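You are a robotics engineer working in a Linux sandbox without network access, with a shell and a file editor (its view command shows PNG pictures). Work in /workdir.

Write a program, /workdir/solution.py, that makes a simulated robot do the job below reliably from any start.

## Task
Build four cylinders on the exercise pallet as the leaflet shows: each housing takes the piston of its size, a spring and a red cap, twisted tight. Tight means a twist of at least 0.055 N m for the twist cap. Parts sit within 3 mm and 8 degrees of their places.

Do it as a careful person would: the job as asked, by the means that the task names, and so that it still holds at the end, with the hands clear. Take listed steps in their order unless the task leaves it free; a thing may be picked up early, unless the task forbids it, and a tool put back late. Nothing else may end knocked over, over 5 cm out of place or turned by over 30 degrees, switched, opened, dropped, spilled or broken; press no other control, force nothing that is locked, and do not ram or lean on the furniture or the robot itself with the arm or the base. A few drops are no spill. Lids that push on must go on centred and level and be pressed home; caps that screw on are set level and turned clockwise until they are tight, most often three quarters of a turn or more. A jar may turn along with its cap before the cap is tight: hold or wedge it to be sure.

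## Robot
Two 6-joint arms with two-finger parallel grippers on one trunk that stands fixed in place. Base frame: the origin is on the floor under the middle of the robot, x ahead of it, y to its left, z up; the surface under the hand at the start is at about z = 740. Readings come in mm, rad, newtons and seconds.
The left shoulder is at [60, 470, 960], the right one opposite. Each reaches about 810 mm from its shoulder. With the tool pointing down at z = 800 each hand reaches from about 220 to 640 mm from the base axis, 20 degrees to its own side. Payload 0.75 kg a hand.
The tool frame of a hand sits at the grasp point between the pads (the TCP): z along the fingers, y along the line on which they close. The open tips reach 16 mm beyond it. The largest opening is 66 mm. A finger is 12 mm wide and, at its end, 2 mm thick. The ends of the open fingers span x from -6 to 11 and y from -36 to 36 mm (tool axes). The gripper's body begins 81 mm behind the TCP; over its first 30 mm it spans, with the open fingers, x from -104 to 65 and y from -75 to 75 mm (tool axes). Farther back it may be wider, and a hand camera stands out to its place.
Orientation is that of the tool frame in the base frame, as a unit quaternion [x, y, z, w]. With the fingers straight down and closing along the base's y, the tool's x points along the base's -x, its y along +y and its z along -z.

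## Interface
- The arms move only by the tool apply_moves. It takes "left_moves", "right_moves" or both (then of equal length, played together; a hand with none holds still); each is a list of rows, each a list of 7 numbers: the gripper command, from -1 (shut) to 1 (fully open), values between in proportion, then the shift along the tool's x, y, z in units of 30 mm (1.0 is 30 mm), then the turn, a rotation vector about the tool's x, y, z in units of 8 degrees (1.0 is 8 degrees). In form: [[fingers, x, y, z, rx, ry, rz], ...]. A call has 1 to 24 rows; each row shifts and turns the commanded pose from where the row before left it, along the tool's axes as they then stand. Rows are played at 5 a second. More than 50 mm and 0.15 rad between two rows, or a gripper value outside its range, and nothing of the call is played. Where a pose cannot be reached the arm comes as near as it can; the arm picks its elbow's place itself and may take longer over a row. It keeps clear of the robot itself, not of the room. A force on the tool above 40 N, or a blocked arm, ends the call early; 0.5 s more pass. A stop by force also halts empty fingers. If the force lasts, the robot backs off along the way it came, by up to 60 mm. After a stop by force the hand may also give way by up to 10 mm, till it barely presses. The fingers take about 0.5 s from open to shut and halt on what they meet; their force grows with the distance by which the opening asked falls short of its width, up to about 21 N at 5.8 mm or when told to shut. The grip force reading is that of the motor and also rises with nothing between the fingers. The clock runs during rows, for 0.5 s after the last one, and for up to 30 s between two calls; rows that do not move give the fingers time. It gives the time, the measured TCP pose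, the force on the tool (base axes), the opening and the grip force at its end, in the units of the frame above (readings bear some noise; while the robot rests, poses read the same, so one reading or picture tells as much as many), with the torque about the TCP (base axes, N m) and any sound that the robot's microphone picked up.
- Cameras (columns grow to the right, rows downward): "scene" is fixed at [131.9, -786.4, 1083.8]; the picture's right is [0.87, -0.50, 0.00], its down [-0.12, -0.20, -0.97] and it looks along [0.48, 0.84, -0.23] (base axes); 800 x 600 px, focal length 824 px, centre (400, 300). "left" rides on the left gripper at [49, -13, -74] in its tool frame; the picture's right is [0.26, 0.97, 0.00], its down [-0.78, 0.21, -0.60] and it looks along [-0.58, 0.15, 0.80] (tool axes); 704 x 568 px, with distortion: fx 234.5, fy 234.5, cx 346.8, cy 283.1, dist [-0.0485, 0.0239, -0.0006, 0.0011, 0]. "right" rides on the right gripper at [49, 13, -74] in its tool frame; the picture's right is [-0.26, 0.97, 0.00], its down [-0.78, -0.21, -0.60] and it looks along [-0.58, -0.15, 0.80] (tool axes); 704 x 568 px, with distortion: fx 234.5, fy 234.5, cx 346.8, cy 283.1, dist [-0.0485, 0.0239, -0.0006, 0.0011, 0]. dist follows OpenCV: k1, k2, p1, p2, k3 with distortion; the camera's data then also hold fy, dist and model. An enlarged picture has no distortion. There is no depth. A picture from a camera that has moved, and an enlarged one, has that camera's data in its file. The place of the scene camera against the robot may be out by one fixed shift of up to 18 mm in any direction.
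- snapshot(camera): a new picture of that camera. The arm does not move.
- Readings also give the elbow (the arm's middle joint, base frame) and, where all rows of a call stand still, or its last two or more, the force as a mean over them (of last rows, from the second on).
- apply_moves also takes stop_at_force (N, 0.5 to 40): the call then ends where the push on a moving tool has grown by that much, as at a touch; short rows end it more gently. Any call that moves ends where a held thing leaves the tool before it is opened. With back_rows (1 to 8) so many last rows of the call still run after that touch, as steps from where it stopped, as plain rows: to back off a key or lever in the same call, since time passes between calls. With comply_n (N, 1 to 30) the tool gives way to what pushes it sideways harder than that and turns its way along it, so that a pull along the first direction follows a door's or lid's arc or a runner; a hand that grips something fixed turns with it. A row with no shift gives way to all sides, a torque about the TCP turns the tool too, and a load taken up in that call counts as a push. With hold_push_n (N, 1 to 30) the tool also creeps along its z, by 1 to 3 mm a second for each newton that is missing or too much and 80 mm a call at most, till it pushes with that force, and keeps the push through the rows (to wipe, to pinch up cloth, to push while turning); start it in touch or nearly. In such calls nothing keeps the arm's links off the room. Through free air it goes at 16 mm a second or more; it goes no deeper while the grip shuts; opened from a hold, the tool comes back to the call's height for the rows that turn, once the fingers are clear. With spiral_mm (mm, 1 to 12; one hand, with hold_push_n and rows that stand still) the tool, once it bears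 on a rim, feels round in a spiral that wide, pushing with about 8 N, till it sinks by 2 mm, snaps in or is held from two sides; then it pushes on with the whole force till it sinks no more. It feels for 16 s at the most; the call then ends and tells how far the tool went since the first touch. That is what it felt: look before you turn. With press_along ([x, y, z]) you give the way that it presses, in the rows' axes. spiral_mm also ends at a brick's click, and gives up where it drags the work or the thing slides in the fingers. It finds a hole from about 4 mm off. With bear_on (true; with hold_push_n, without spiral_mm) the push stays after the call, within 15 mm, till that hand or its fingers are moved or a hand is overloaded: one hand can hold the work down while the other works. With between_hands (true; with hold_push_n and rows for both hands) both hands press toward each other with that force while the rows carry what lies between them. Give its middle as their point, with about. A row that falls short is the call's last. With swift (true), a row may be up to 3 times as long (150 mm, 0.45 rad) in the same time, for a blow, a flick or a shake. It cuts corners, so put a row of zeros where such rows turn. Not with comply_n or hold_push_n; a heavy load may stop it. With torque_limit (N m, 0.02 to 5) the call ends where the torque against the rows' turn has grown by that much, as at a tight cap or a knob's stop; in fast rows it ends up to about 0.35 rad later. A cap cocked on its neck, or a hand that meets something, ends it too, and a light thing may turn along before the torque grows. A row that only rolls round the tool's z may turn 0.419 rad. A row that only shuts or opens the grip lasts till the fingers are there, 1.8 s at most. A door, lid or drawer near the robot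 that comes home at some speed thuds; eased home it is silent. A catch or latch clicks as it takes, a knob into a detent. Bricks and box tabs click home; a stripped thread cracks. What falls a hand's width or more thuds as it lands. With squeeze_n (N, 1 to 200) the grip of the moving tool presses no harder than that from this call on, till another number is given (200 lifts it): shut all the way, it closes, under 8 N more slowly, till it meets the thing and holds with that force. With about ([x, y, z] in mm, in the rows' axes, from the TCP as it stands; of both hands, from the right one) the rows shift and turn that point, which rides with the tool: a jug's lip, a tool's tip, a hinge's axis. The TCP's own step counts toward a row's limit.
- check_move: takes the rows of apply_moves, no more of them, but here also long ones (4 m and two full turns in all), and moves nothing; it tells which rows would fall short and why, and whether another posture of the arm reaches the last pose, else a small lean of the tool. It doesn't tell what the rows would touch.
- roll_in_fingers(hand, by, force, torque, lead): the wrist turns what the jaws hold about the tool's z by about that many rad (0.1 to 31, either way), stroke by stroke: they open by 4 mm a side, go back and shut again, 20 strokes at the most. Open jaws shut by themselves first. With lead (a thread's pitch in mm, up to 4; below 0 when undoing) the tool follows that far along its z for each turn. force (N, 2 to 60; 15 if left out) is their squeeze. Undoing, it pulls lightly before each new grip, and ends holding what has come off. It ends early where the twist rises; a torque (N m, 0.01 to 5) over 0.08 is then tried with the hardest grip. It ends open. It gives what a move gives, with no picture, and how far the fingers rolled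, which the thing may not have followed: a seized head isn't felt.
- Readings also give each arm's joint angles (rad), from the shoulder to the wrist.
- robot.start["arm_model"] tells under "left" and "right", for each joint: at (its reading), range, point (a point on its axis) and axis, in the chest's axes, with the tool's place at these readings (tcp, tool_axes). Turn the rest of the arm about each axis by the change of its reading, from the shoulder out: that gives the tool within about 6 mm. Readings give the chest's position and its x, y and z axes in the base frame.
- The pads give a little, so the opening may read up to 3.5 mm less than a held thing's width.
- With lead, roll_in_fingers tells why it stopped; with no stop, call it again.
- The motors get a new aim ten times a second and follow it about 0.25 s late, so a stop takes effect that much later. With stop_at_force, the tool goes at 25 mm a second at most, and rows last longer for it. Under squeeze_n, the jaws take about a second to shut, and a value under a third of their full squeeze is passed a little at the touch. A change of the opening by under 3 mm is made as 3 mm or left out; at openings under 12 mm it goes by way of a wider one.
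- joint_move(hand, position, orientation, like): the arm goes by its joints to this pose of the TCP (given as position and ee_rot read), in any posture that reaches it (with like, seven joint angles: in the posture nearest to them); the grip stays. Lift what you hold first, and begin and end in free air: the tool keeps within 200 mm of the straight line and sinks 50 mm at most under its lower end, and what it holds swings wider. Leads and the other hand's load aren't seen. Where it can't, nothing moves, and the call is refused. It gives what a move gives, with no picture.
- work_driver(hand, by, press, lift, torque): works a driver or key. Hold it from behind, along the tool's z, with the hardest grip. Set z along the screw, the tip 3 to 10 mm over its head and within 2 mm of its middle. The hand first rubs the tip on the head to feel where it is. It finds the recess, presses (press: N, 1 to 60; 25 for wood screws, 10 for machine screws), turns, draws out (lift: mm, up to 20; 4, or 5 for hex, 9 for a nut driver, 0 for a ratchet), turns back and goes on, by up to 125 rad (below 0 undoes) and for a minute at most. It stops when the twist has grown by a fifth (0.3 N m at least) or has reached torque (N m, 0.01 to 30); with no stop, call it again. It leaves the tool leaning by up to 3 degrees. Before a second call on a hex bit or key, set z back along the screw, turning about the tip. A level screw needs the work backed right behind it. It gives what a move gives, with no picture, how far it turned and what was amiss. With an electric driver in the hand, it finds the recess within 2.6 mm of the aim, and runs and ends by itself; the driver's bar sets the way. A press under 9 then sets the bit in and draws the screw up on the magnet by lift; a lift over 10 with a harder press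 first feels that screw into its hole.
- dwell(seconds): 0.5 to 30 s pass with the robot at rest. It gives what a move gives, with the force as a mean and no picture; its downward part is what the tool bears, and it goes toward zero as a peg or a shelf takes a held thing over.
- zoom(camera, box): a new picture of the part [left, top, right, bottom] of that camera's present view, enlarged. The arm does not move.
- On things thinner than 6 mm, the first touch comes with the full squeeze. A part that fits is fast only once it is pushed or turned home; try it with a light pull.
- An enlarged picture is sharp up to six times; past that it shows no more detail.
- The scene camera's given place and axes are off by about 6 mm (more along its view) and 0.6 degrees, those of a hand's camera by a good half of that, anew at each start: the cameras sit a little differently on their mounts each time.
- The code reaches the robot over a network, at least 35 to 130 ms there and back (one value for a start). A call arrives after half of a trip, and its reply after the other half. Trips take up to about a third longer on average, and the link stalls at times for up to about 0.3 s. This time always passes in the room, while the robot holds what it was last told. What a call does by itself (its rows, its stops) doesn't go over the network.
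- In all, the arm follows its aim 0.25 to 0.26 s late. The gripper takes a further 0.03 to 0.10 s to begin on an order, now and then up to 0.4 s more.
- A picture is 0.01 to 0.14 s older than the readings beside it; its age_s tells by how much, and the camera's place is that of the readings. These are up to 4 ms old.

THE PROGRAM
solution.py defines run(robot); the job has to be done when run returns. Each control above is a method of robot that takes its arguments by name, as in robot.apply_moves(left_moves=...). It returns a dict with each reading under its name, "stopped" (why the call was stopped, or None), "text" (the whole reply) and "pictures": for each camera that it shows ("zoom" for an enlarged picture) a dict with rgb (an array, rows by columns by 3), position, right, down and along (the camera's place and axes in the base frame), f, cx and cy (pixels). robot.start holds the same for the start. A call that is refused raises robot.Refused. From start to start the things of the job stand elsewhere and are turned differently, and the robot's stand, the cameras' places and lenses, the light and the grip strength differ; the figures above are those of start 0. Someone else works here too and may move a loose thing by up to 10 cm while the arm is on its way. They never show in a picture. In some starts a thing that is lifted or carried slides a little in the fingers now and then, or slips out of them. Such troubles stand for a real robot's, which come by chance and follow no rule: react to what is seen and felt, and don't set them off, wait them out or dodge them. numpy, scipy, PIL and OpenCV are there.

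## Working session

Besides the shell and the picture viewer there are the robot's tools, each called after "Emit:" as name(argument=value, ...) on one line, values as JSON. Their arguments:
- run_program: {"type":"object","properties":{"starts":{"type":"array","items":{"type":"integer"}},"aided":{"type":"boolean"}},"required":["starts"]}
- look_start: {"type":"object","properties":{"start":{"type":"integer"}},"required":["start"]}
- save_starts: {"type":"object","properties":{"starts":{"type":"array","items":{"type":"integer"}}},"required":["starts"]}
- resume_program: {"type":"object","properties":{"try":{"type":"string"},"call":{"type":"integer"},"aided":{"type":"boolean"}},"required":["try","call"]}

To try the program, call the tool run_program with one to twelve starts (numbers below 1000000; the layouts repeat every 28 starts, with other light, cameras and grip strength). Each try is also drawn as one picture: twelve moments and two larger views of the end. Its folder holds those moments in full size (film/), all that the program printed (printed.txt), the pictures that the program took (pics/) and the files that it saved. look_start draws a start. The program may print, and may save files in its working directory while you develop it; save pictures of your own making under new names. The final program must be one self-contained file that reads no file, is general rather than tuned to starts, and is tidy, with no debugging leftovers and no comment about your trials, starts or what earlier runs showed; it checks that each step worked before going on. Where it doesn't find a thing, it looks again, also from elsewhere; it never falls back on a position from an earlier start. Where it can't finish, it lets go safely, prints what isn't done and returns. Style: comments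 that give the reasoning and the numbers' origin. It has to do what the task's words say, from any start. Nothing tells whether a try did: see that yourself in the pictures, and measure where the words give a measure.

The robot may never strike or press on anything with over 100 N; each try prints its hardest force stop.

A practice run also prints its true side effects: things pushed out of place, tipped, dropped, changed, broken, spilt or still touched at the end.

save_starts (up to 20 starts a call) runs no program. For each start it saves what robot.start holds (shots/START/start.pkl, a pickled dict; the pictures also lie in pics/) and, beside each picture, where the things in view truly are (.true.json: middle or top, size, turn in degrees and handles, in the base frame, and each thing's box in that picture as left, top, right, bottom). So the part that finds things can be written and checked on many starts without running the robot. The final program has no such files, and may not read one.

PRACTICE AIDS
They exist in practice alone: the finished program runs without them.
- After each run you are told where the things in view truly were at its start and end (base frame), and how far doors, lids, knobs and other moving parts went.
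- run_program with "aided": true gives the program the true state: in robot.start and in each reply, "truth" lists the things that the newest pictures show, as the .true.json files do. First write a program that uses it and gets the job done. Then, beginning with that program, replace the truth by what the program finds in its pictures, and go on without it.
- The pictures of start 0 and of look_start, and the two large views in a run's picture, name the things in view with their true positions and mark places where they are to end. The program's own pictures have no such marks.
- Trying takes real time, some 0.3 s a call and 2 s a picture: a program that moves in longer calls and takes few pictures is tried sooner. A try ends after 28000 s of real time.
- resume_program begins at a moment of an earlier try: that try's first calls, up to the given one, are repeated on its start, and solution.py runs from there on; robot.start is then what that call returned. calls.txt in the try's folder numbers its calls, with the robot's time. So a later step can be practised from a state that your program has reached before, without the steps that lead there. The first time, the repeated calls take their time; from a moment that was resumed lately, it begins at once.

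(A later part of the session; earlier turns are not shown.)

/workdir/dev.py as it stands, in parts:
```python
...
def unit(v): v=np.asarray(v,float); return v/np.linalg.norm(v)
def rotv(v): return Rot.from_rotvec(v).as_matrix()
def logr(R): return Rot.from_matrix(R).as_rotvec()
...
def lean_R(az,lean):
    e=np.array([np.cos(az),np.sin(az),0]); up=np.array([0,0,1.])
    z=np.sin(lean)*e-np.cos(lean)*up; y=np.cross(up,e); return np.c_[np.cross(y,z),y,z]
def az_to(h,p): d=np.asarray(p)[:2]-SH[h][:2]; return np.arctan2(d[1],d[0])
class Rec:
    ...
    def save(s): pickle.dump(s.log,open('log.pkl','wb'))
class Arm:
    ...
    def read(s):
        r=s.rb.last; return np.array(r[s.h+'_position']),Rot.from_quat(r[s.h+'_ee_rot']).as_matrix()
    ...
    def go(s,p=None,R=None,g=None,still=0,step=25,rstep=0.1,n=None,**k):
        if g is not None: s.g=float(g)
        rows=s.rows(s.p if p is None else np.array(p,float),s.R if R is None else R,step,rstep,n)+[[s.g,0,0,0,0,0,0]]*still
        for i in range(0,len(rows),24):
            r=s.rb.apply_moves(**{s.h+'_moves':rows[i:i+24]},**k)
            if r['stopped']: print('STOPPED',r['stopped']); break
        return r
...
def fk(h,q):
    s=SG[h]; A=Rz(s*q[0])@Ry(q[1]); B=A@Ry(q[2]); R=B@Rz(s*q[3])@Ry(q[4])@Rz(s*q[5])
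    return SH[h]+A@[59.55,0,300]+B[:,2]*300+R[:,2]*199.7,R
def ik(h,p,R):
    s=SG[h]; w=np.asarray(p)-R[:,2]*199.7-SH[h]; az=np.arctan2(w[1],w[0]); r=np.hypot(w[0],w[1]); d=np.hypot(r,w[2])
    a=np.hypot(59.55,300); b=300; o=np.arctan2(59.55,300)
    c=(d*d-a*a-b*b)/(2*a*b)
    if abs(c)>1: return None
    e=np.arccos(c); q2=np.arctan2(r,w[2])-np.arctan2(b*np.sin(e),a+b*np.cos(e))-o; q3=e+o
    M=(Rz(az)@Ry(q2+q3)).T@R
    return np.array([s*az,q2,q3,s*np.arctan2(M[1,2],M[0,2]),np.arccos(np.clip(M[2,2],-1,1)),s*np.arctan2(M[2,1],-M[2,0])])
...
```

View /workdir/v/m1.png

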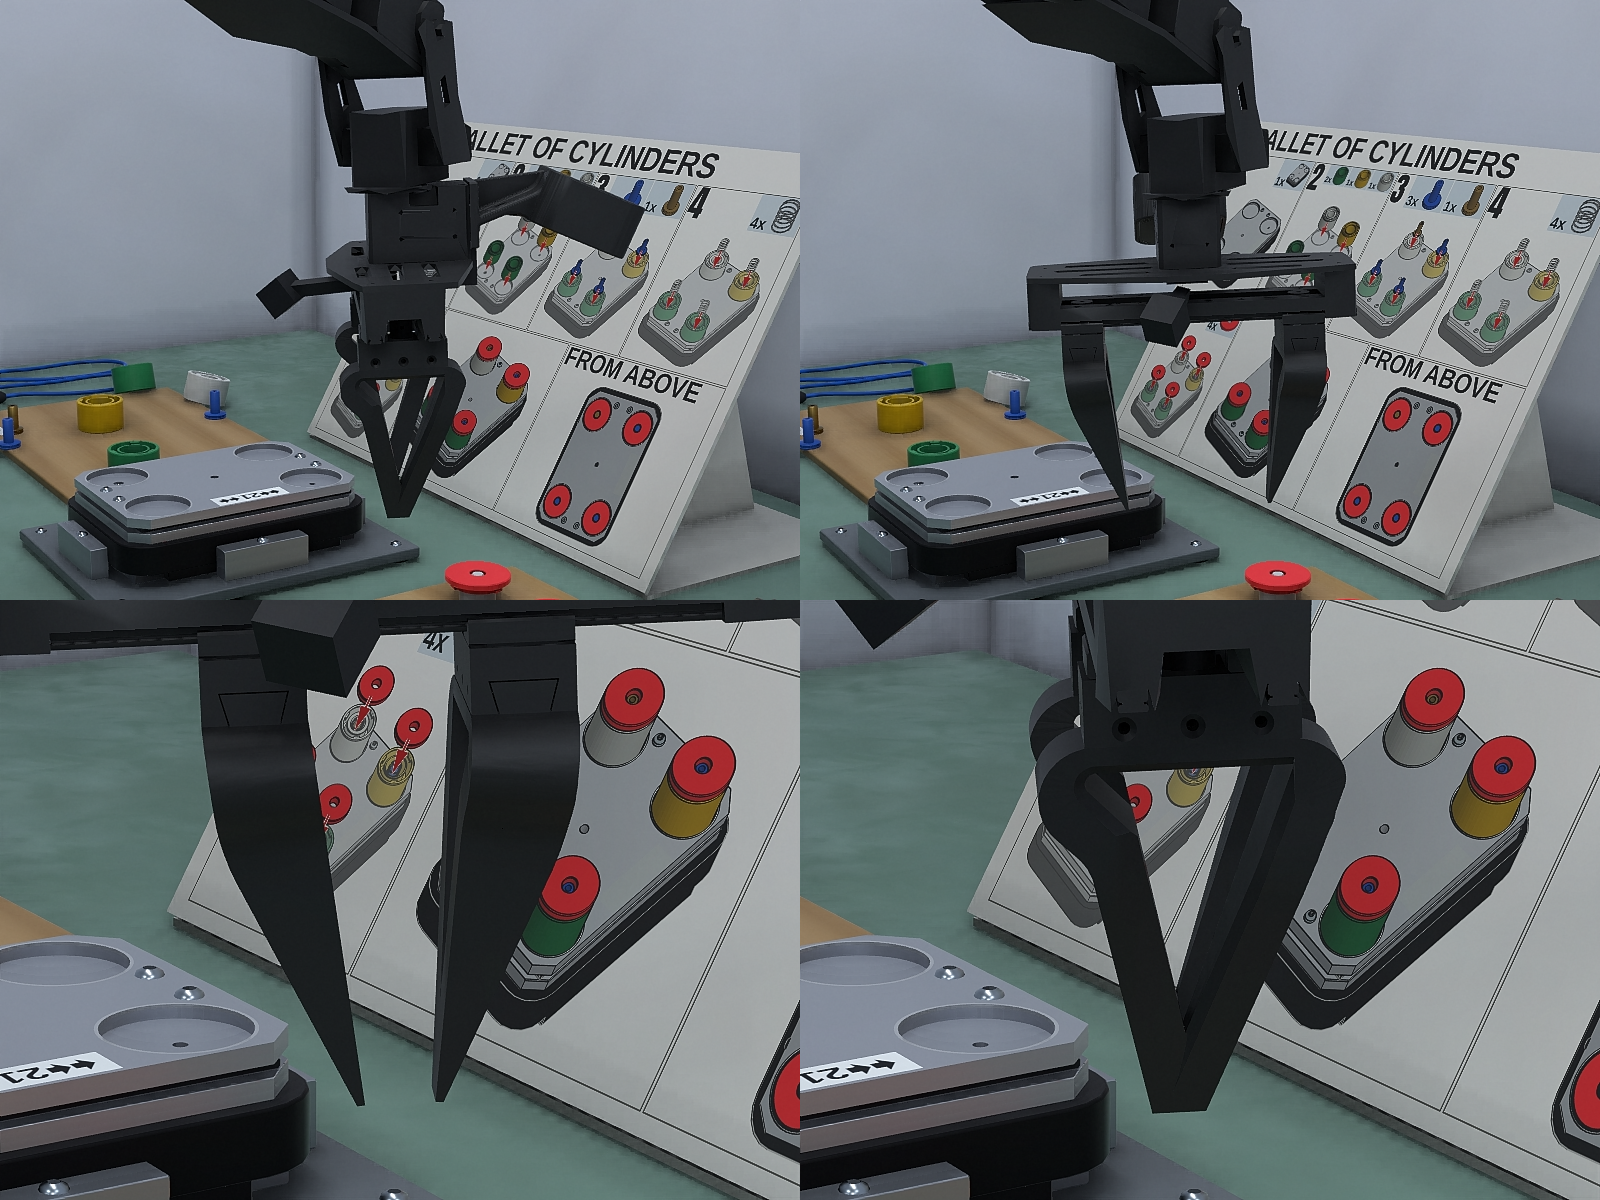

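View /workdir/v/m2.png

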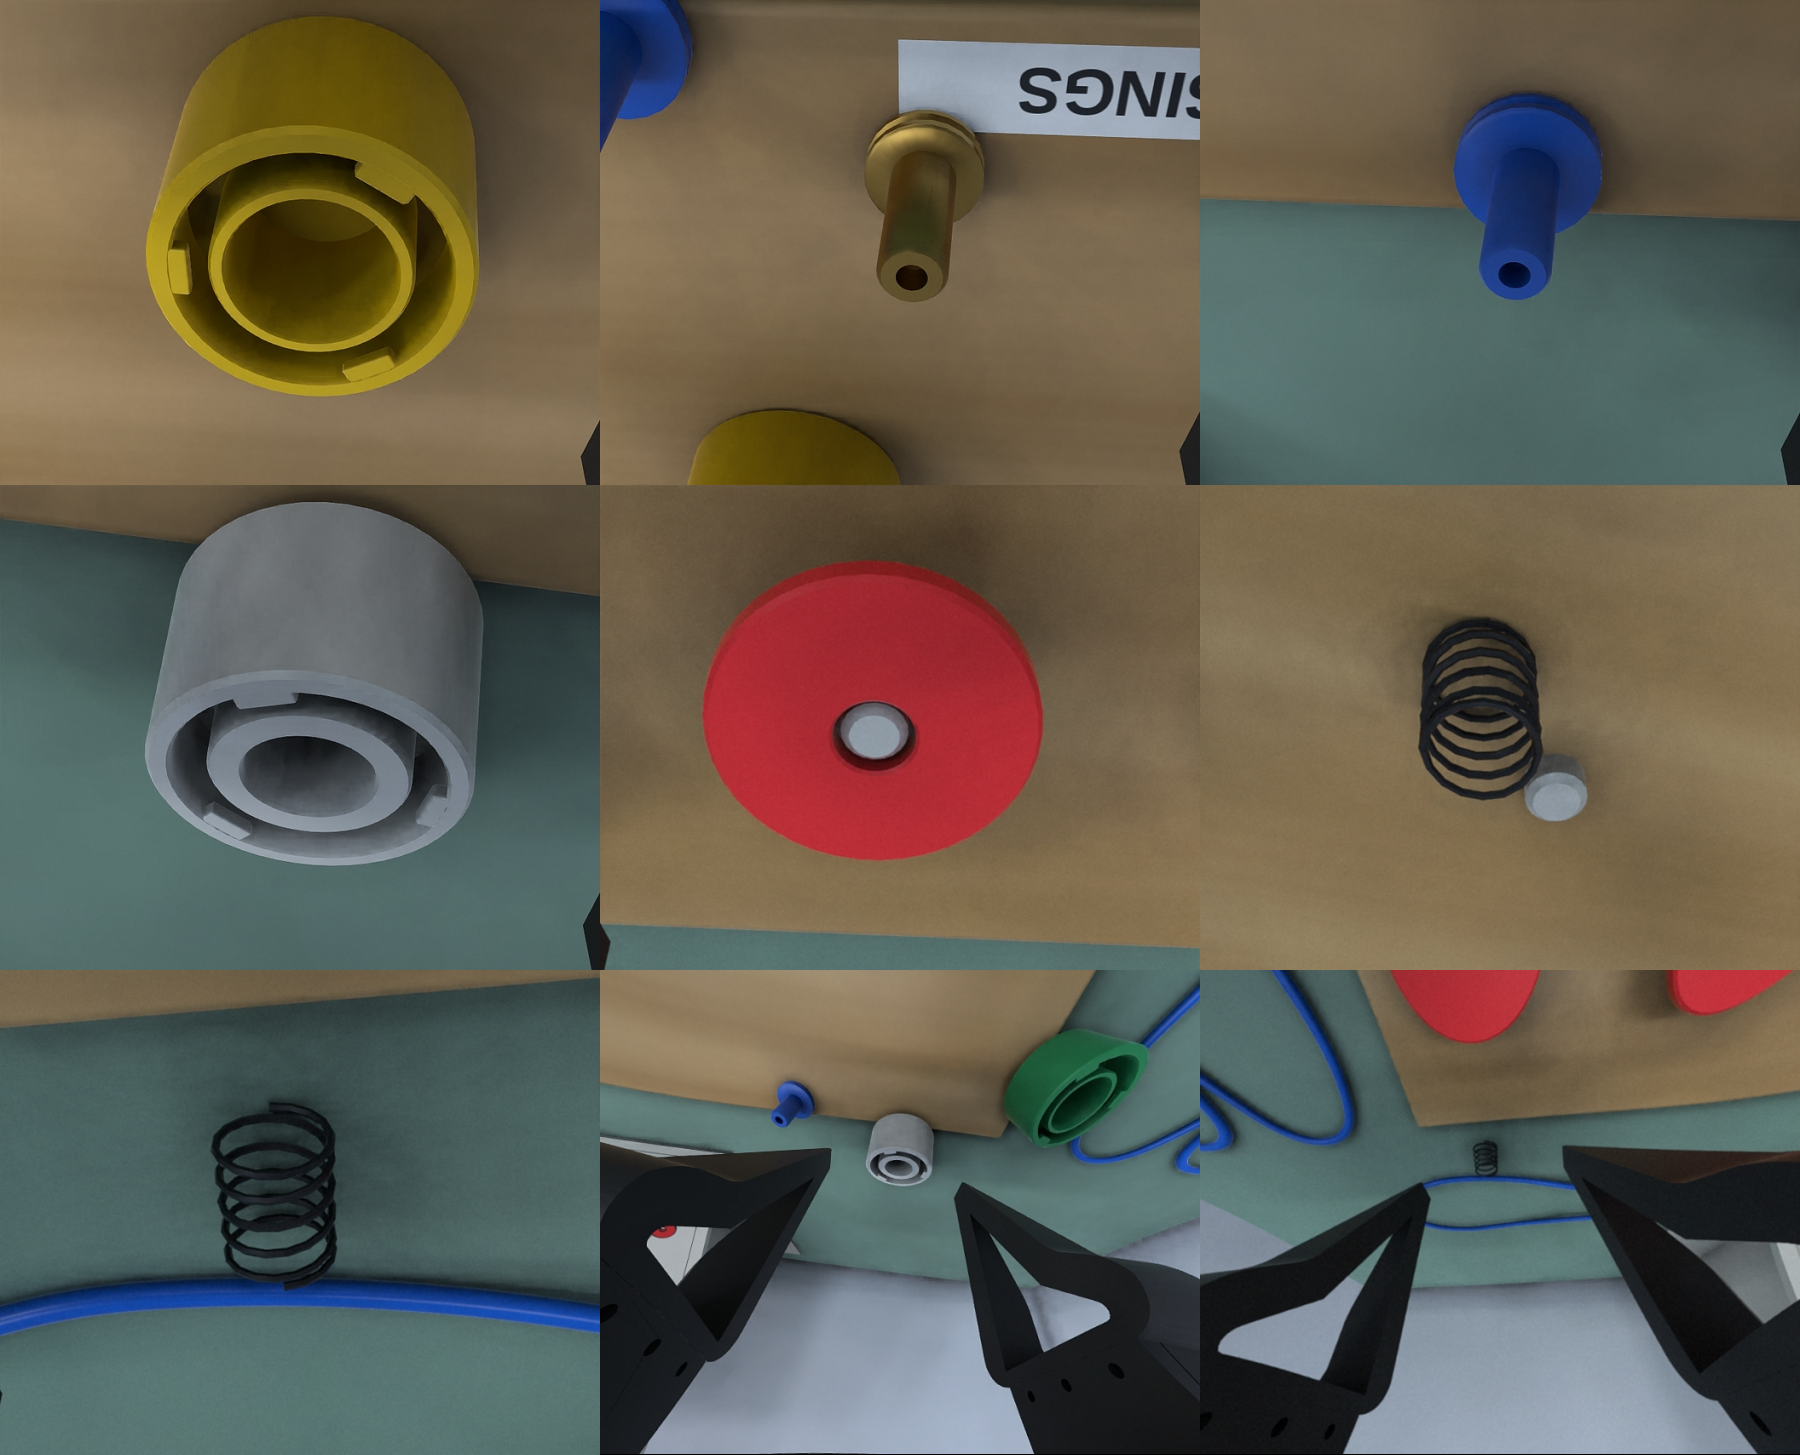

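```bash
cd /workdir; cat > solution.py <<'EOF'
import sys,os; sys.path.insert(0,'/workdir')
from dev import *
def run(robot):
    rb=Rec(robot); L=Arm(rb,'left'); Rr=Arm(rb,'right')
    Rr.go([330,-330,1000])
    P=np.array([520,80,880.]); L.go(P,lean_R(az_to('left',P),np.radians(30)),still=2)
    c0=ik('left',L.p,L.R); np.set_printoptions(precision=1)
    J=[0,1,3,4,5,6]
    def show(t):
        q=np.array(rb.last['left_joint angles'])[J]; print(t,1000*(c0-q),1000*(c0-ik('left',*L.read())),rb.last['left_position'])
    for j,st,n in ((4,0.002,14),(2,0.002,14),(0,0.001,14)):
        for i in range(n):
            c0[j]+=st; L.go(*fk('left',c0)); show('j%d'%j)
    for i in range(10):
        c0+=0.005; L.go(*fk('left',c0),n=3,still=2); show('all slow')
    for i in range(8):
        c0+=0.005; L.go(*fk('left',c0)); show('all'); L.go(); show('   rest')
    rb.save()
EOF
```

```text
(no output)
```

Emit:
run_program(starts=[4])

```text
start 4: the program ran to its end; ended at 73 s after 70 calls; force stops 0; side effects: none; picture: runs/008_start4/film.png
truly, at the start (base frame, mm): narrow housing middle [455.0, 279.0, 758.0], turned 122.0 degrees; narrow piston middle [508.0, 368.0, 760.0], turned -172.0 degrees; piston spring middle [498.0, -116.0, 756.0], turned 151.0 degrees; wide housing middle [628.0, 250.0, 760.0], turned 34.0 degrees; wide piston middle [530.0, 221.0, 760.0], turned -94.0 degrees; piston spring middle [495.0, -155.0, 756.0], turned 178.0 degrees; wide housing middle [459.0, 399.0, 758.0], turned -102.0 degrees; piston spring middle [434.0, -257.0, 748.0], turned -125.0 degrees; wide housing middle [609.0, 361.0, 760.0], turned 136.0 degrees; wide piston middle [663.0, 329.0, 760.0], turned -113.0 degrees; piston spring middle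 [504.0, -228.0, 756.0], turned 165.0 degrees; twist cap middle [610.0, -126.0, 762.0], turned -90.0 degrees; twist cap middle [610.0, -195.0, 762.0], turned -65.0 degrees; twist cap middle [610.0, -265.0, 762.0], turned -40.0 degrees; twist cap middle [610.0, -334.0, 762.0], turned -15.0 degrees; exercise pallet middle [520.0, 35.0, 772.0], turned -90.0 degrees
truly, at the end (base frame, mm): narrow housing middle [455.0, 279.0, 758.0], turned 122.0 degrees; narrow piston middle [508.0, 368.0, 760.0], turned -172.0 degrees; piston spring middle [498.0, -116.0, 756.0], turned 151.0 degrees; wide housing middle [628.0, 250.0, 760.0], turned 34.0 degrees; wide piston middle [530.0, 221.0, 760.0], turned -94.0 degrees; piston spring middle [495.0, -155.0, 756.0], turned 178.0 degrees; wide housing middle [459.0, 399.0, 758.0], turned -102.0 degrees; wide piston middle [571.0, 471.0, 747.0], turned -4.0 degrees; piston spring middle [434.0, -257.0, 748.0], turned -125.0 degrees; wide housing middle [609.0, 361.0, 760.0], turned 136.0 degrees; wide piston middle [663.0, 329.0, 760.0], turned -113.0 degrees; piston spring middle [504.0, -228.0, 756.0], turned 165.0 degrees; twist cap middle [610.0, -126.0, 762.0], turned -90.0 degrees; twist cap middle [610.0, -195.0, 762.0], turned -65.0 degrees; twist cap middle [610.0, -265.0, 762.0], turned -40.0 degrees; twist cap middle [610.0, -334.0, 762.0], turned -15.0 degrees
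 -3.9  0.1  0.1  1.1  0.9] [507.0, 85.2, 864.8]
j0 [ 4.2 -3.6  0.8  0.  -2.2  2. ] [ 5.1 -4.2  1.4 -1.3 -1.8  3.3] [506.6, 85.0, 864.8]
j0 [ 3.2 -3.6  0.8  0.  -2.2  2. ] [ 4.4 -4.3  1.6 -0.8 -2.1  3.3] [506.0, 84.3, 864.8]
all slow [ 1.2 -0.6  4.8  5.  -1.2 -2. ] [ 2.3  0.   5.4  3.9 -0.3 -1.2] [502.5, 81.8, 863.7]
all slow [3.2 4.4 2.8 5.  3.8 0. ] [ 2.   5.1  0.8  6.2  7.4 -2.5] [498.4, 80.8, 860.5]
all slow [ 4.2  4.4  5.8  5.  -0.2  3. ] [3.7 4.7 6.  4.1 0.4 2.1] [494.5, 80.4, 856.4]
all slow [2.2 5.4 3.8 4.  1.8 6. ] [3.5 5.8 3.5 3.7 1.9 4.6] [489.5, 79.9, 851.2]
all slow [4.2 5.4 4.8 2.  1.8 8. ] [ 2.8  4.4  6.6  3.8 -0.1  5.5] [484.9, 78.7, 846.3]
all slow [ 3.2  5.4  4.8  2.  -0.2  2. ] [4.  4.6 6.  2.1 1.1 1.2] [480.6, 78.5, 841.3]
all slow [ 3.2  5.4  9.8  2.  -1.2 -2. ] [ 1.7  5.2 10.4  4.8 -1.9 -4.9] [475.9, 76.7, 838.0]
all slow [ 1.2  6.4  5.8  2.   2.8 -2. ] [ 1.4  6.4  5.9  2.6  4.  -3.8] [470.7, 76.1, 832.7]
all slow [ 3.2  4.4  7.8  0.   3.8 -2. ] [ 3.5  5.1  6.9 -1.9  5.6 -0.1] [466.7, 75.9, 827.6]
all slow [ 1.2  4.4  7.8  8.  -0.2 -1. ] [ 1.5  5.5  6.2  9.6  2.1 -1.2] [461.5, 76.5, 822.5]
all [4.2 6.4 5.8 4.  3.8 4. ] [3.7 6.  6.1 5.  2.7 1.9] [457.2, 76.6, 818.1]
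   rest [ 4.2  4.4  5.8  1.  -0.2  4. ] [3.9 5.3 4.3 0.4 2.2 2.5] [456.3, 76.8, 817.1]
all [4.2 5.4 8.8 2.  4.8 1. ] [3.7 6.5 9.8 1.4 4.2 0.3] [453.2, 75.0, 815.0]
   rest [ 4.2  5.4  6.8 -1.   4.8  2. ] [3.  6.1 6.2 0.3 6.3 0.3] [452.2, 75.2, 813.8]
all [ 4.2  5.4  8.8  7.   1.8 -1. ] [ 3.6  5.8  8.3  5.9  2.7 -0.1] [448.0, 75.9, 809.4]
   rest [ 2.2  5.4  8.8  7.   1.8 -1. ] [3.9 5.  9.1 4.3 0.7 3.1] [447.8, 76.0, 809.1]
all [ 3.2  3.4  9.8  7.  -0.2  4. ] [3.3 5.1 8.8 8.4 1.7 2.4] [443.1, 76.1, 804.5]
   rest [ 3.2  3.4  9.8  7.  -0.2  4. ] [2.8 5.1 7.4 8.5 3.  2. ] [442.8, 76.1, 804.2]
all [ 3.2  5.4  9.8  5.  -1.2  9. ] [3.8 5.9 7.8 6.6 4.  6.8] [438.4, 76.0, 800.3]
   rest [ 3.2  5.4  9.8  5.  -1.2  9. ] [ 4.4  4.7  9.7  4.2 -0.3  8.7] [438.1, 76.2, 800.0]
all [ 3.2  4.4  9.8  8.  -1.2  0. ] [ 2.2  5.5  9.9 10.  -0.  -2.8] [433.0, 75.9, 796.0]
   rest [ 3.2  4.4  9.8  8.  -3.2  0. ] [ 2.4  4.8  9.9  8.9 -1.5 -2.6] [432.7, 76.1, 795.6]
all [3.2 6.4 5.8 6.  0.8 1. ] [ 3.2  6.1  7.   8.3  0.1 -0.6] [427.6, 76.9, 791.1]
   rest [ 3.2  4.4  5.8  8.  -3.2 -2. ] [ 2.7  4.1  7.2  8.5 -2.7 -1.3] [426.9, 77.3, 790.0]
all [ 4.2  6.4 10.8  6.   1.8  4. ] [2.8 6.4 9.3 8.5 3.6 2.2] [423.6, 75.9, 787.8]
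   rest [4.2 6.4 8.8 6.  1.8 4. ] [2.8 5.7 9.8 7.6 1.8 2.1] [423.3, 76.0, 787.5]
```

```bash
cd /workdir; head -24 runs/008_start4/printed.txt
```

```text
j4 [-1.8 -0.6  0.8  0.  -6.2  0. ] [-1.   1.4 -1.5 -1.9 -2.   2.6] [518.7, 80.0, 879.9]
j4 [-1.8 -0.6  2.8  0.  -4.2  0. ] [-0.9  0.8 -0.  -2.  -0.8  2.8] [518.9, 79.9, 880.0]
j4 [-1.8 -0.6  2.8  0.  -2.2  0. ] [-0.9  0.7 -0.1 -2.   1.5  2.8] [518.9, 79.9, 879.9]
j4 [-1.8 -0.6  2.8  0.   1.8  0. ] [-0.9 -0.1  1.7 -1.9  2.4  2.7] [519.1, 79.7, 880.0]
j4 [-1.8 -0.6  2.8  0.   3.8  0. ] [-0.8 -0.2  1.1 -2.1  5.1  2.9] [519.1, 79.8, 879.8]
j4 [-1.8 -0.6  0.8  0.   0.8  3. ] [-0.7 -0.2  0.5 -2.2  3.2  5.1] [518.5, 80.4, 879.2]
j4 [-1.8 -0.6  2.8  5.  -4.2  2. ] [-0.5 -1.4  3.   2.8 -4.2  3.4] [518.2, 81.6, 878.5]
j4 [-1.8 -0.6  2.8  5.  -2.2  2. ] [-0.5 -1.4  3.   2.8 -2.2  3.4] [518.2, 81.6, 878.5]
j4 [-1.8 -1.6  2.8  5.  -0.2  2. ] [-0.5 -1.4  3.   2.8 -0.2  3.4] [518.2, 81.6, 878.5]
j4 [ 0.2 -1.6  2.8  2.  -0.2  3. ] [-1.5 -0.7  0.6  4.3  3.7 -0.5] [517.7, 81.5, 878.2]
j4 [ 0.2 -1.6  2.8  2.   1.8  3. ] [-0.3 -1.1  1.4 -0.5  4.2  3.7] [517.7, 81.6, 878.1]
j4 [ 0.2 -1.6  2.8  2.   3.8  2. ] [-0.9 -2.6  4.7  2.   1.3  0.9] [517.7, 81.6, 878.0]
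j4 [ 0.2 -1.6  2.8  2.   5.8  2. ] [-1.1 -2.5  3.5  2.2  4.5  0.5] [517.5, 81.6, 877.7]
j4 [ 0.2 -1.6  0.8  0.  -6.2  3. ] [-0.9 -2.   2.3  1.7 -5.5  0.3] [515.7, 83.2, 876.4]
j2 [ 0.2 -1.6  4.8  0.  -6.2  3. ] [-1.  -2.5  5.2  1.7 -5.9  0.2] [515.8, 83.1, 876.4]
j2 [ 0.2 -1.6  6.8  0.  -6.2  3. ] [-1.  -2.5  7.2  1.7 -5.9  0.2] [515.8, 83.1, 876.4]
j2 [ 0.2 -1.6  3.8  0.  -1.2  3. ] [-1.7 -1.   1.2  3.3  2.4 -1.5] [515.1, 83.4, 875.1]
j2 [ 0.2 -1.6  1.8  0.   0.8  3. ] [-1.1 -2.   1.6  1.8  3.1  0.1] [514.9, 83.8, 874.0]
j2 [ 0.2 -1.6 -1.2  0.   5.8  3. ] [-0.6 -2.2 -1.4 -0.3  6.5  3.8] [514.2, 84.4, 872.3]
j2 [ 0.2 -1.6  0.8 -5.   2.8  7. ] [-0.  -2.6  1.  -5.5  3.   6.8] [513.6, 84.5, 871.9]
j2 [ 0.2 -1.6  2.8 -5.   2.8  7. ] [ 0.3 -2.8  3.  -5.7  3.2  7.2] [513.7, 84.6, 871.8]
j2 [ 0.2 -1.6  2.8  3.   2.8 -2. ] [ 0.7 -2.   1.2  1.2  5.1 -0.5] [513.9, 85.9, 871.1]
j2 [ 0.2 -1.6  3.8  5.   2.8 -5. ] [ 0.5 -2.6  4.1  4.2  2.  -5.2] [513.8, 86.3, 870.8]
j2 [ 0.2 -3.6  5.8  5.   0.8 -5. ] [-0.1 -1.4  1.6  4.8  4.9 -6.8] [513.1, 86.6, 870.1]
```

```bash
cd /workdir; cat > solution.py <<'EOF'
import sys,os; sys.path.insert(0,'/workdir')
from dev import *
def run(robot):
    rb=Rec(robot); L=Arm(rb,'left'); Rr=Arm(rb,'right')
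    Rr.go([330,-330,1000])
    P=np.array([520,80,880.]); L.go(P,lean_R(az_to('left',P),np.radians(30)),still=2)
    np.set_printoptions(precision=1)
    J=[0,1,3,4,5,6]
    def show(t):
        c0=ik('left',L.p,L.R); q=np.array(rb.last['left_joint angles'])[J]; p,R=L.read()
        print(t,1000*(c0-q),p-P,p-L.p,1000*logr(L.R.T@R))
    e=unit([460,-390,0]); t=np.array([-e[1],e[0],0])
    for nm,d in (('rad',e),('tan',t),('down',np.array([0,0,-1.]))):
        L.go(L.p+d*(8 if nm!='down' else 20),n=4,still=1); P=L.read()[0]
        for i in range(12):
            L.go(L.p+d*0.3); show(nm)
    for i in range(16):
        L.go(R=L.R@rotv([0,0,0.002])); show('roll')
    for i in range(16):
        L.go(R=L.R@rotv([0,0.002,0])); show('pitch')
    rb.save()
EOF
```

```text
(no output)
```

Emit:
run_program(starts=[4])

```text
start 4: the program ran to its end; ended at 71 s after 73 calls; force stops 0; side effects: none; picture: runs/009_start4/film.png
truly, at the start (base frame, mm): narrow housing middle [455.0, 279.0, 758.0], turned 122.0 degrees; narrow piston middle [508.0, 368.0, 760.0], turned -172.0 degrees; piston spring middle [498.0, -116.0, 756.0], turned 151.0 degrees; wide housing middle [628.0, 250.0, 760.0], turned 34.0 degrees; wide piston middle [530.0, 221.0, 760.0], turned -94.0 degrees; piston spring middle [495.0, -155.0, 756.0], turned 178.0 degrees; wide housing middle [459.0, 399.0, 758.0], turned -102.0 degrees; piston spring middle [434.0, -257.0, 748.0], turned -125.0 degrees; wide housing middle [609.0, 361.0, 760.0], turned 136.0 degrees; wide piston middle [663.0, 329.0, 760.0], turned -113.0 degrees; piston spring middle [504.0, -228.0, 756.0], turned 165.0 degrees; twist cap middle [610.0, -126.0, 762.0], turned -90.0 degrees; twist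 cap middle [610.0, -195.0, 762.0], turned -65.0 degrees; twist cap middle [610.0, -265.0, 762.0], turned -40.0 degrees; twist cap middle [610.0, -334.0, 762.0], turned -15.0 degrees; exercise pallet middle [520.0, 35.0, 772.0], turned -90.0 degrees
truly, at the end (base frame, mm): narrow housing middle [455.0, 279.0, 758.0], turned 122.0 degrees; narrow piston middle [508.0, 368.0, 760.0], turned -172.0 degrees; piston spring middle [498.0, -116.0, 756.0], turned 151.0 degrees; wide housing middle [628.0, 250.0, 760.0], turned 34.0 degrees; wide piston middle [530.0, 221.0, 760.0], turned -94.0 degrees; piston spring middle [495.0, -155.0, 756.0], turned 178.0 degrees; wide housing middle [459.0, 399.0, 758.0], turned -102.0 degrees; wide piston middle [571.0, 471.0, 747.0], turned -4.0 degrees; piston spring middle [434.0, -257.0, 748.0], turned -125.0 degrees; wide housing middle [609.0, 361.0, 760.0], turned 136.0 degrees; wide piston middle [663.0, 329.0, 760.0], turned -113.0 degrees; piston spring middle [504.0, -228.0, 756.0], turned 165.0 degrees; twist cap middle [610.0, -126.0, 762.0], turned -90.0 degrees; twist cap middle [610.0, -195.0, 762.0], turned -65.0 degrees; twist cap middle [610.0, -265.0, 762.0], turned -40.0 degrees; twist cap middle [610.0, -334.0, 762.0], turned -15.0 degrees
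13.7  -2.8] [-0.1  1.7 -7. ] [ 1.7 -0.9  3.9] [-2.1 -0.5  0.3]
roll [ -0.3  -0.4  14.3   5.  -13.7  -4.8] [-0.2  1.8 -7.2] [ 1.6 -0.8  3.7] [-2.1 -0.5 -1.7]
roll [ -0.3  -0.4  14.3   5.  -13.7  -6.8] [-0.2  1.8 -7.3] [ 1.6 -0.8  3.6] [-2.1 -0.5 -3.7]
roll [ -0.3  -2.4  14.3   5.  -13.7  -8.8] [-0.2  1.8 -7.5] [ 1.6 -0.8  3.4] [-2.1 -0.5 -5.7]
roll [ -0.3  -2.4  14.3   5.  -12.7 -10.8] [-0.2  1.9 -7.7] [ 1.6 -0.7  3.2] [-2.1 -0.5 -7.7]
roll [ -0.3  -2.4  14.3   5.  -12.7  -3.8] [-0.2  1.9 -7.9] [ 1.6 -0.7  3. ] [-1.8  0.4 -1.3]
roll [ -0.3  -2.4  12.3   5.  -12.7  -5.8] [-0.2  2.  -8.1] [ 1.6 -0.6  2.8] [-1.8  0.4 -3.3]
roll [ -0.3  -2.4  12.3   5.  -12.7  -7.8] [-0.3  2.  -8.2] [ 1.5 -0.6  2.7] [-1.8  0.4 -5.3]
roll [ -0.3  -2.4  12.3   5.  -12.7  -9.8] [-0.4  1.9 -8.4] [ 1.4 -0.7  2.5] [-2.9  2.9 -7. ]
roll [ -0.3  -2.4  12.3   5.  -12.7 -11.8] [-0.5  2.  -8.5] [ 1.3 -0.6  2.4] [-2.9  2.9 -9. ]
roll [ -0.3  -2.4  12.3   5.  -12.7  -5.8] [-0.5  2.  -8.7] [ 1.3 -0.6  2.2] [-3.3  2.  -2.4]
roll [ -0.3  -2.4  12.3   5.  -12.7  -7.8] [-0.6  2.1 -8.8] [ 1.2 -0.5  2.1] [-3.3  2.  -4.4]
pitch [-0.3 -1.5  9.9  4.7 -9.2 -7.5] [-0.5  2.1 -8.8] [ 1.3 -0.5  2.1] [-3.3 -0.  -4.4]
pitch [-0.2 -0.6  7.5  4.4 -6.7 -7.2] [-0.5  2.  -8.8] [ 1.3 -0.6  2.1] [-3.3 -2.  -4.4]
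pitch [-0.2  0.3  5.1  4.1 -3.2 -6.9] [-0.5  2.  -8.9] [ 1.3 -0.6  2. ] [-3.3 -4.  -4.5]
pitch [-0.1  0.2  4.7  3.8  0.3 -6.7] [-0.5  2.  -8.9] [ 1.3 -0.6  2. ] [-3.3 -6.  -4.5]
pitch [ -0.1   1.1   4.3   1.5 -12.3  -6.4] [-1.8  3.1 -9.4] [-0.   0.5  1.5] [-0.6  4.1 -3.9]
pitch [-0.1  2.   3.9  1.3 -8.8 -6.1] [-1.6  2.9 -9.4] [0.2 0.3 1.5] [-0.6  2.1 -3.9]
pitch [-0.   2.9  2.5  1.  -5.3 -5.8] [-1.5  2.8 -9.4] [0.3 0.2 1.5] [-0.6  0.1 -3.9]
pitch [ 0.   1.8  0.1  0.7 -1.8 -5.6] [-1.4  2.7 -9.4] [0.4 0.1 1.5] [-0.6 -1.9 -3.9]
pitch [ 0.1  2.7 -2.3  0.4  1.7 -5.3] [-1.3  2.7 -9.4] [0.5 0.1 1.5] [-0.6 -3.9 -3.9]
pitch [ 0.1  3.6 -2.8  0.2  5.2 -5. ] [-1.3  2.6 -9.3] [ 0.5 -0.   1.6] [-0.6 -5.9 -3.9]
pitch [ 0.1  2.6 -0.2  8.9 -7.2 -5.8] [-1.5  4.3 -9.8] [0.3 1.7 1.1] [-6.5  3.5 -1.1]
pitch [ 0.2  3.5 -2.7  5.6 -3.7 -5.5] [-1.7  3.8 -9.8] [0.1 1.2 1.1] [-2.7  1.7 -4. ]
pitch [ 0.2  4.5 -5.1  5.4 -0.2 -5.3] [-1.8  3.7 -9.7] [-0.   1.1  1.2] [-2.7 -0.3 -4. ]
pitch [ 0.3  2.4  3.4  1.1 -8.7 -5. ] [-1.3  3.1 -9.2] [0.5 0.5 1.7] [-1.9  1.7 -6.8]
pitch [ 0.3  3.4  3.   0.9 -5.2 -4.8] [-1.2  3.  -9.2] [0.6 0.4 1.7] [-1.4 -0.2 -5. ]
pitch [ 0.3  4.3  0.5  0.6 -1.7 -4.5] [-1.1  3.  -9.2] [0.7 0.4 1.7] [-1.4 -2.2 -5. ]
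```

```bash
cd /workdir; head -38 runs/009_start4/printed.txt
```

```text
rad [-1.8  3.7 -3.6  0.  -6.   2. ] [ 0.1 -0.1  0.1] [-1.7  0.5  0.1] [1.7 4.  2. ]
rad [-1.8  2.7 -5.5  0.  -5.2  2. ] [ 0.2 -0.1  0.2] [-1.9  0.7  0.2] [1.7 4.  2. ]
rad [ 0.2  3.8 -5.4 -0.  -5.3  2. ] [ 0.3 -0.1  0.2] [-2.   0.9  0.2] [1.7 4.  2. ]
rad [ 0.2  3.8 -2.3  0.  -6.5  2. ] [ 1.3 -0.8  0.5] [-1.2  0.3  0.5] [1.7 4.  2. ]
rad [ 0.2  2.8 -2.2 -0.  -7.6  2. ] [ 1.4 -0.9  0.8] [-1.3  0.4  0.8] [1.7 4.  2. ]
rad [ 0.2  3.9 -2.2 -0.  -6.7  2. ] [ 1.6 -1.   0.9] [-1.4  0.5  0.9] [1.7 4.  2. ]
rad [ 0.2  4.9 -4.1 -0.  -5.9  2. ] [ 1.7 -1.   0.9] [-1.5  0.7  0.9] [1.7 4.  2. ]
rad [ 0.2  6.  -4.  -0.  -7.   2. ] [ 1.9 -1.3  1.3] [-1.5  0.6  1.3] [1.7 4.  2. ]
rad [ 0.2  5.  -4.9 -0.  -6.1  2. ] [ 1.7 -1.1  0.4] [-2.   1.   0.4] [-0.1  4.7  2.5]
rad [ 0.2  3.1  0.2 -0.  -8.3  2. ] [ 2.9 -2.   0.9] [-1.   0.3  0.9] [1.7 4.  2. ]
rad [ 0.2  4.1 -1.8 -0.  -7.4  2. ] [ 3.1 -2.   1. ] [-1.   0.5  1. ] [1.7 4.  2. ]
rad [ 0.2  5.2 -3.7 -0.  -6.5  2. ] [ 3.2 -2.1  1.1] [-1.1  0.6  1.1] [1.7 4.  2. ]
tan [-1.9  3.4 -0.1  0.6 -8.2  0.3] [ 0.4  0.  -0.8] [-1.8 -0.1  0.6] [2.3 5.8 1.8]
tan [-2.5  1.5 -0.2  1.1 -8.2 -0.5] [ 0.6 -0.1 -0.7] [-1.8 -0.5  0.7] [2.3 5.8 1.8]
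tan [-3.1  1.5  1.8  1.5 -8.2 -1.4] [ 0.7 -0.2 -0.7] [-1.9 -0.8  0.7] [2.3 5.8 1.8]
tan [-2.6  1.5  1.8  2.  -8.1 -0.3] [ 1.1  0.1 -0.6] [-1.7 -0.7  0.8] [2.3 5.8 1.8]
tan [-3.2  1.5  1.7  0.5 -8.1 -1.1] [ 1.3  0.2 -0.6] [-1.7 -0.8  0.8] [2.3 5.8 1.8]
tan [-3.8  1.5  1.7  0.9 -8.1  0. ] [ 1.6  0.4 -0.6] [-1.6 -0.9  0.8] [2.3 5.8 1.8]
tan [-2.4  1.5  2.7  1.4 -8.1 -0.8] [ 1.8  0.5 -0.5] [-1.6 -1.   0.9] [1.7 4.  2. ]
tan [-3.   1.6  2.6 -0.2 -8.1 -1.7] [ 2.1  0.7 -0.4] [-1.5 -1.   1. ] [1.7 4.  2. ]
tan [ -3.6   1.6   2.6   0.3 -10.   -0.5] [ 2.3  0.9 -0.4] [-1.5 -1.1  1. ] [1.7 4.  2. ]
tan [ -2.1   1.6   2.5   0.7 -10.   -1.4] [ 2.4  1.2 -0.6] [-1.6 -1.   0.8] [1.7 4.  2. ]
tan [ -2.7   1.6   2.5   1.2 -10.   -1.2] [ 2.7  1.4 -0.5] [-1.5 -1.   0.9] [1.7 4.  2. ]
tan [-3.3 -0.3  4.5  0.7 -9.9 -2.1] [ 2.9  1.7 -0.5] [-1.4 -0.9  0.9] [1.7 4.  2. ]
down [ -1.3   1.8  20.4  -0.2 -17.9   0.5] [-0.1  0.2 -0.3] [ 1.7 -2.4  7.3] [ 0.  -4.8 -0.7]
down [ -1.3   2.2  16.6  -0.2 -17.7   0.4] [-0.6  0.6 -1.6] [ 1.2 -2.   6.3] [ 1.2 -2.8  0.9]
down [ -1.3   2.6  16.9  -0.2 -16.4   0.4] [-0.6  0.7 -2.4] [ 1.2 -1.9  5.8] [ 1.2 -2.8  0.9]
down [ -1.3   1.1  16.2  -0.2 -17.1   0.4] [-0.6  0.8 -2.7] [ 1.2 -1.8  5.8] [ 1.2 -2.8  0.9]
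down [ -0.3   1.5  16.4  -0.1 -17.8   0.4] [-0.6  1.  -2.9] [ 1.2 -1.6  5.9] [ 1.7 -0.5  0.1]
down [ -0.3   2.   16.7  -0.1 -18.5   0.3] [-0.6  1.1 -3.1] [ 1.2 -1.5  6. ] [ 1.7 -0.5  0.1]
down [ -0.3   1.4  17.   -0.1 -15.2   0.3] [-0.6  0.8 -4.5] [ 1.2 -1.8  4.9] [ 1.7 -0.5  0.1]
down [ -0.3   1.8  15.2  -0.1 -15.9   0.3] [-0.6  0.9 -4.8] [ 1.2 -1.7  4.9] [ 1.7 -0.5  0.1]
down [ -0.3   2.3  15.5  -0.1 -16.6   2.3] [-0.7  1.2 -5.1] [ 1.1 -1.4  4.9] [ 1.7 -0.5  0.1]
down [ -0.3   0.7  15.8  -0.1 -17.3   2.3] [-0.7  1.3 -5.2] [ 1.1 -1.3  5.1] [ 1.7 -0.5  0.1]
down [ -0.3   1.2  16.   -0.  -17.    2.2] [-0.7  1.2 -6. ] [ 1.1 -1.4  4.6] [ 1.7 -0.5  0.1]
down [ -0.3  -0.4  16.3  -0.  -17.7   2.2] [-0.7  1.3 -6.2] [ 1.1 -1.3  4.7] [ 1.7 -0.5  0.1]
roll [ -0.3  -0.4  16.3  -2.  -17.7   0.2] [-0.7  1.3 -6.4] [ 1.1 -1.3  4.5] [ 1.7 -0.5 -1.9]
roll [ -0.3  -0.4  16.3   5.  -13.7  -3.8] [ 0.1  1.7 -6.5] [ 1.9 -0.9  4.4] [-2.  -1.2 -0.3]
```

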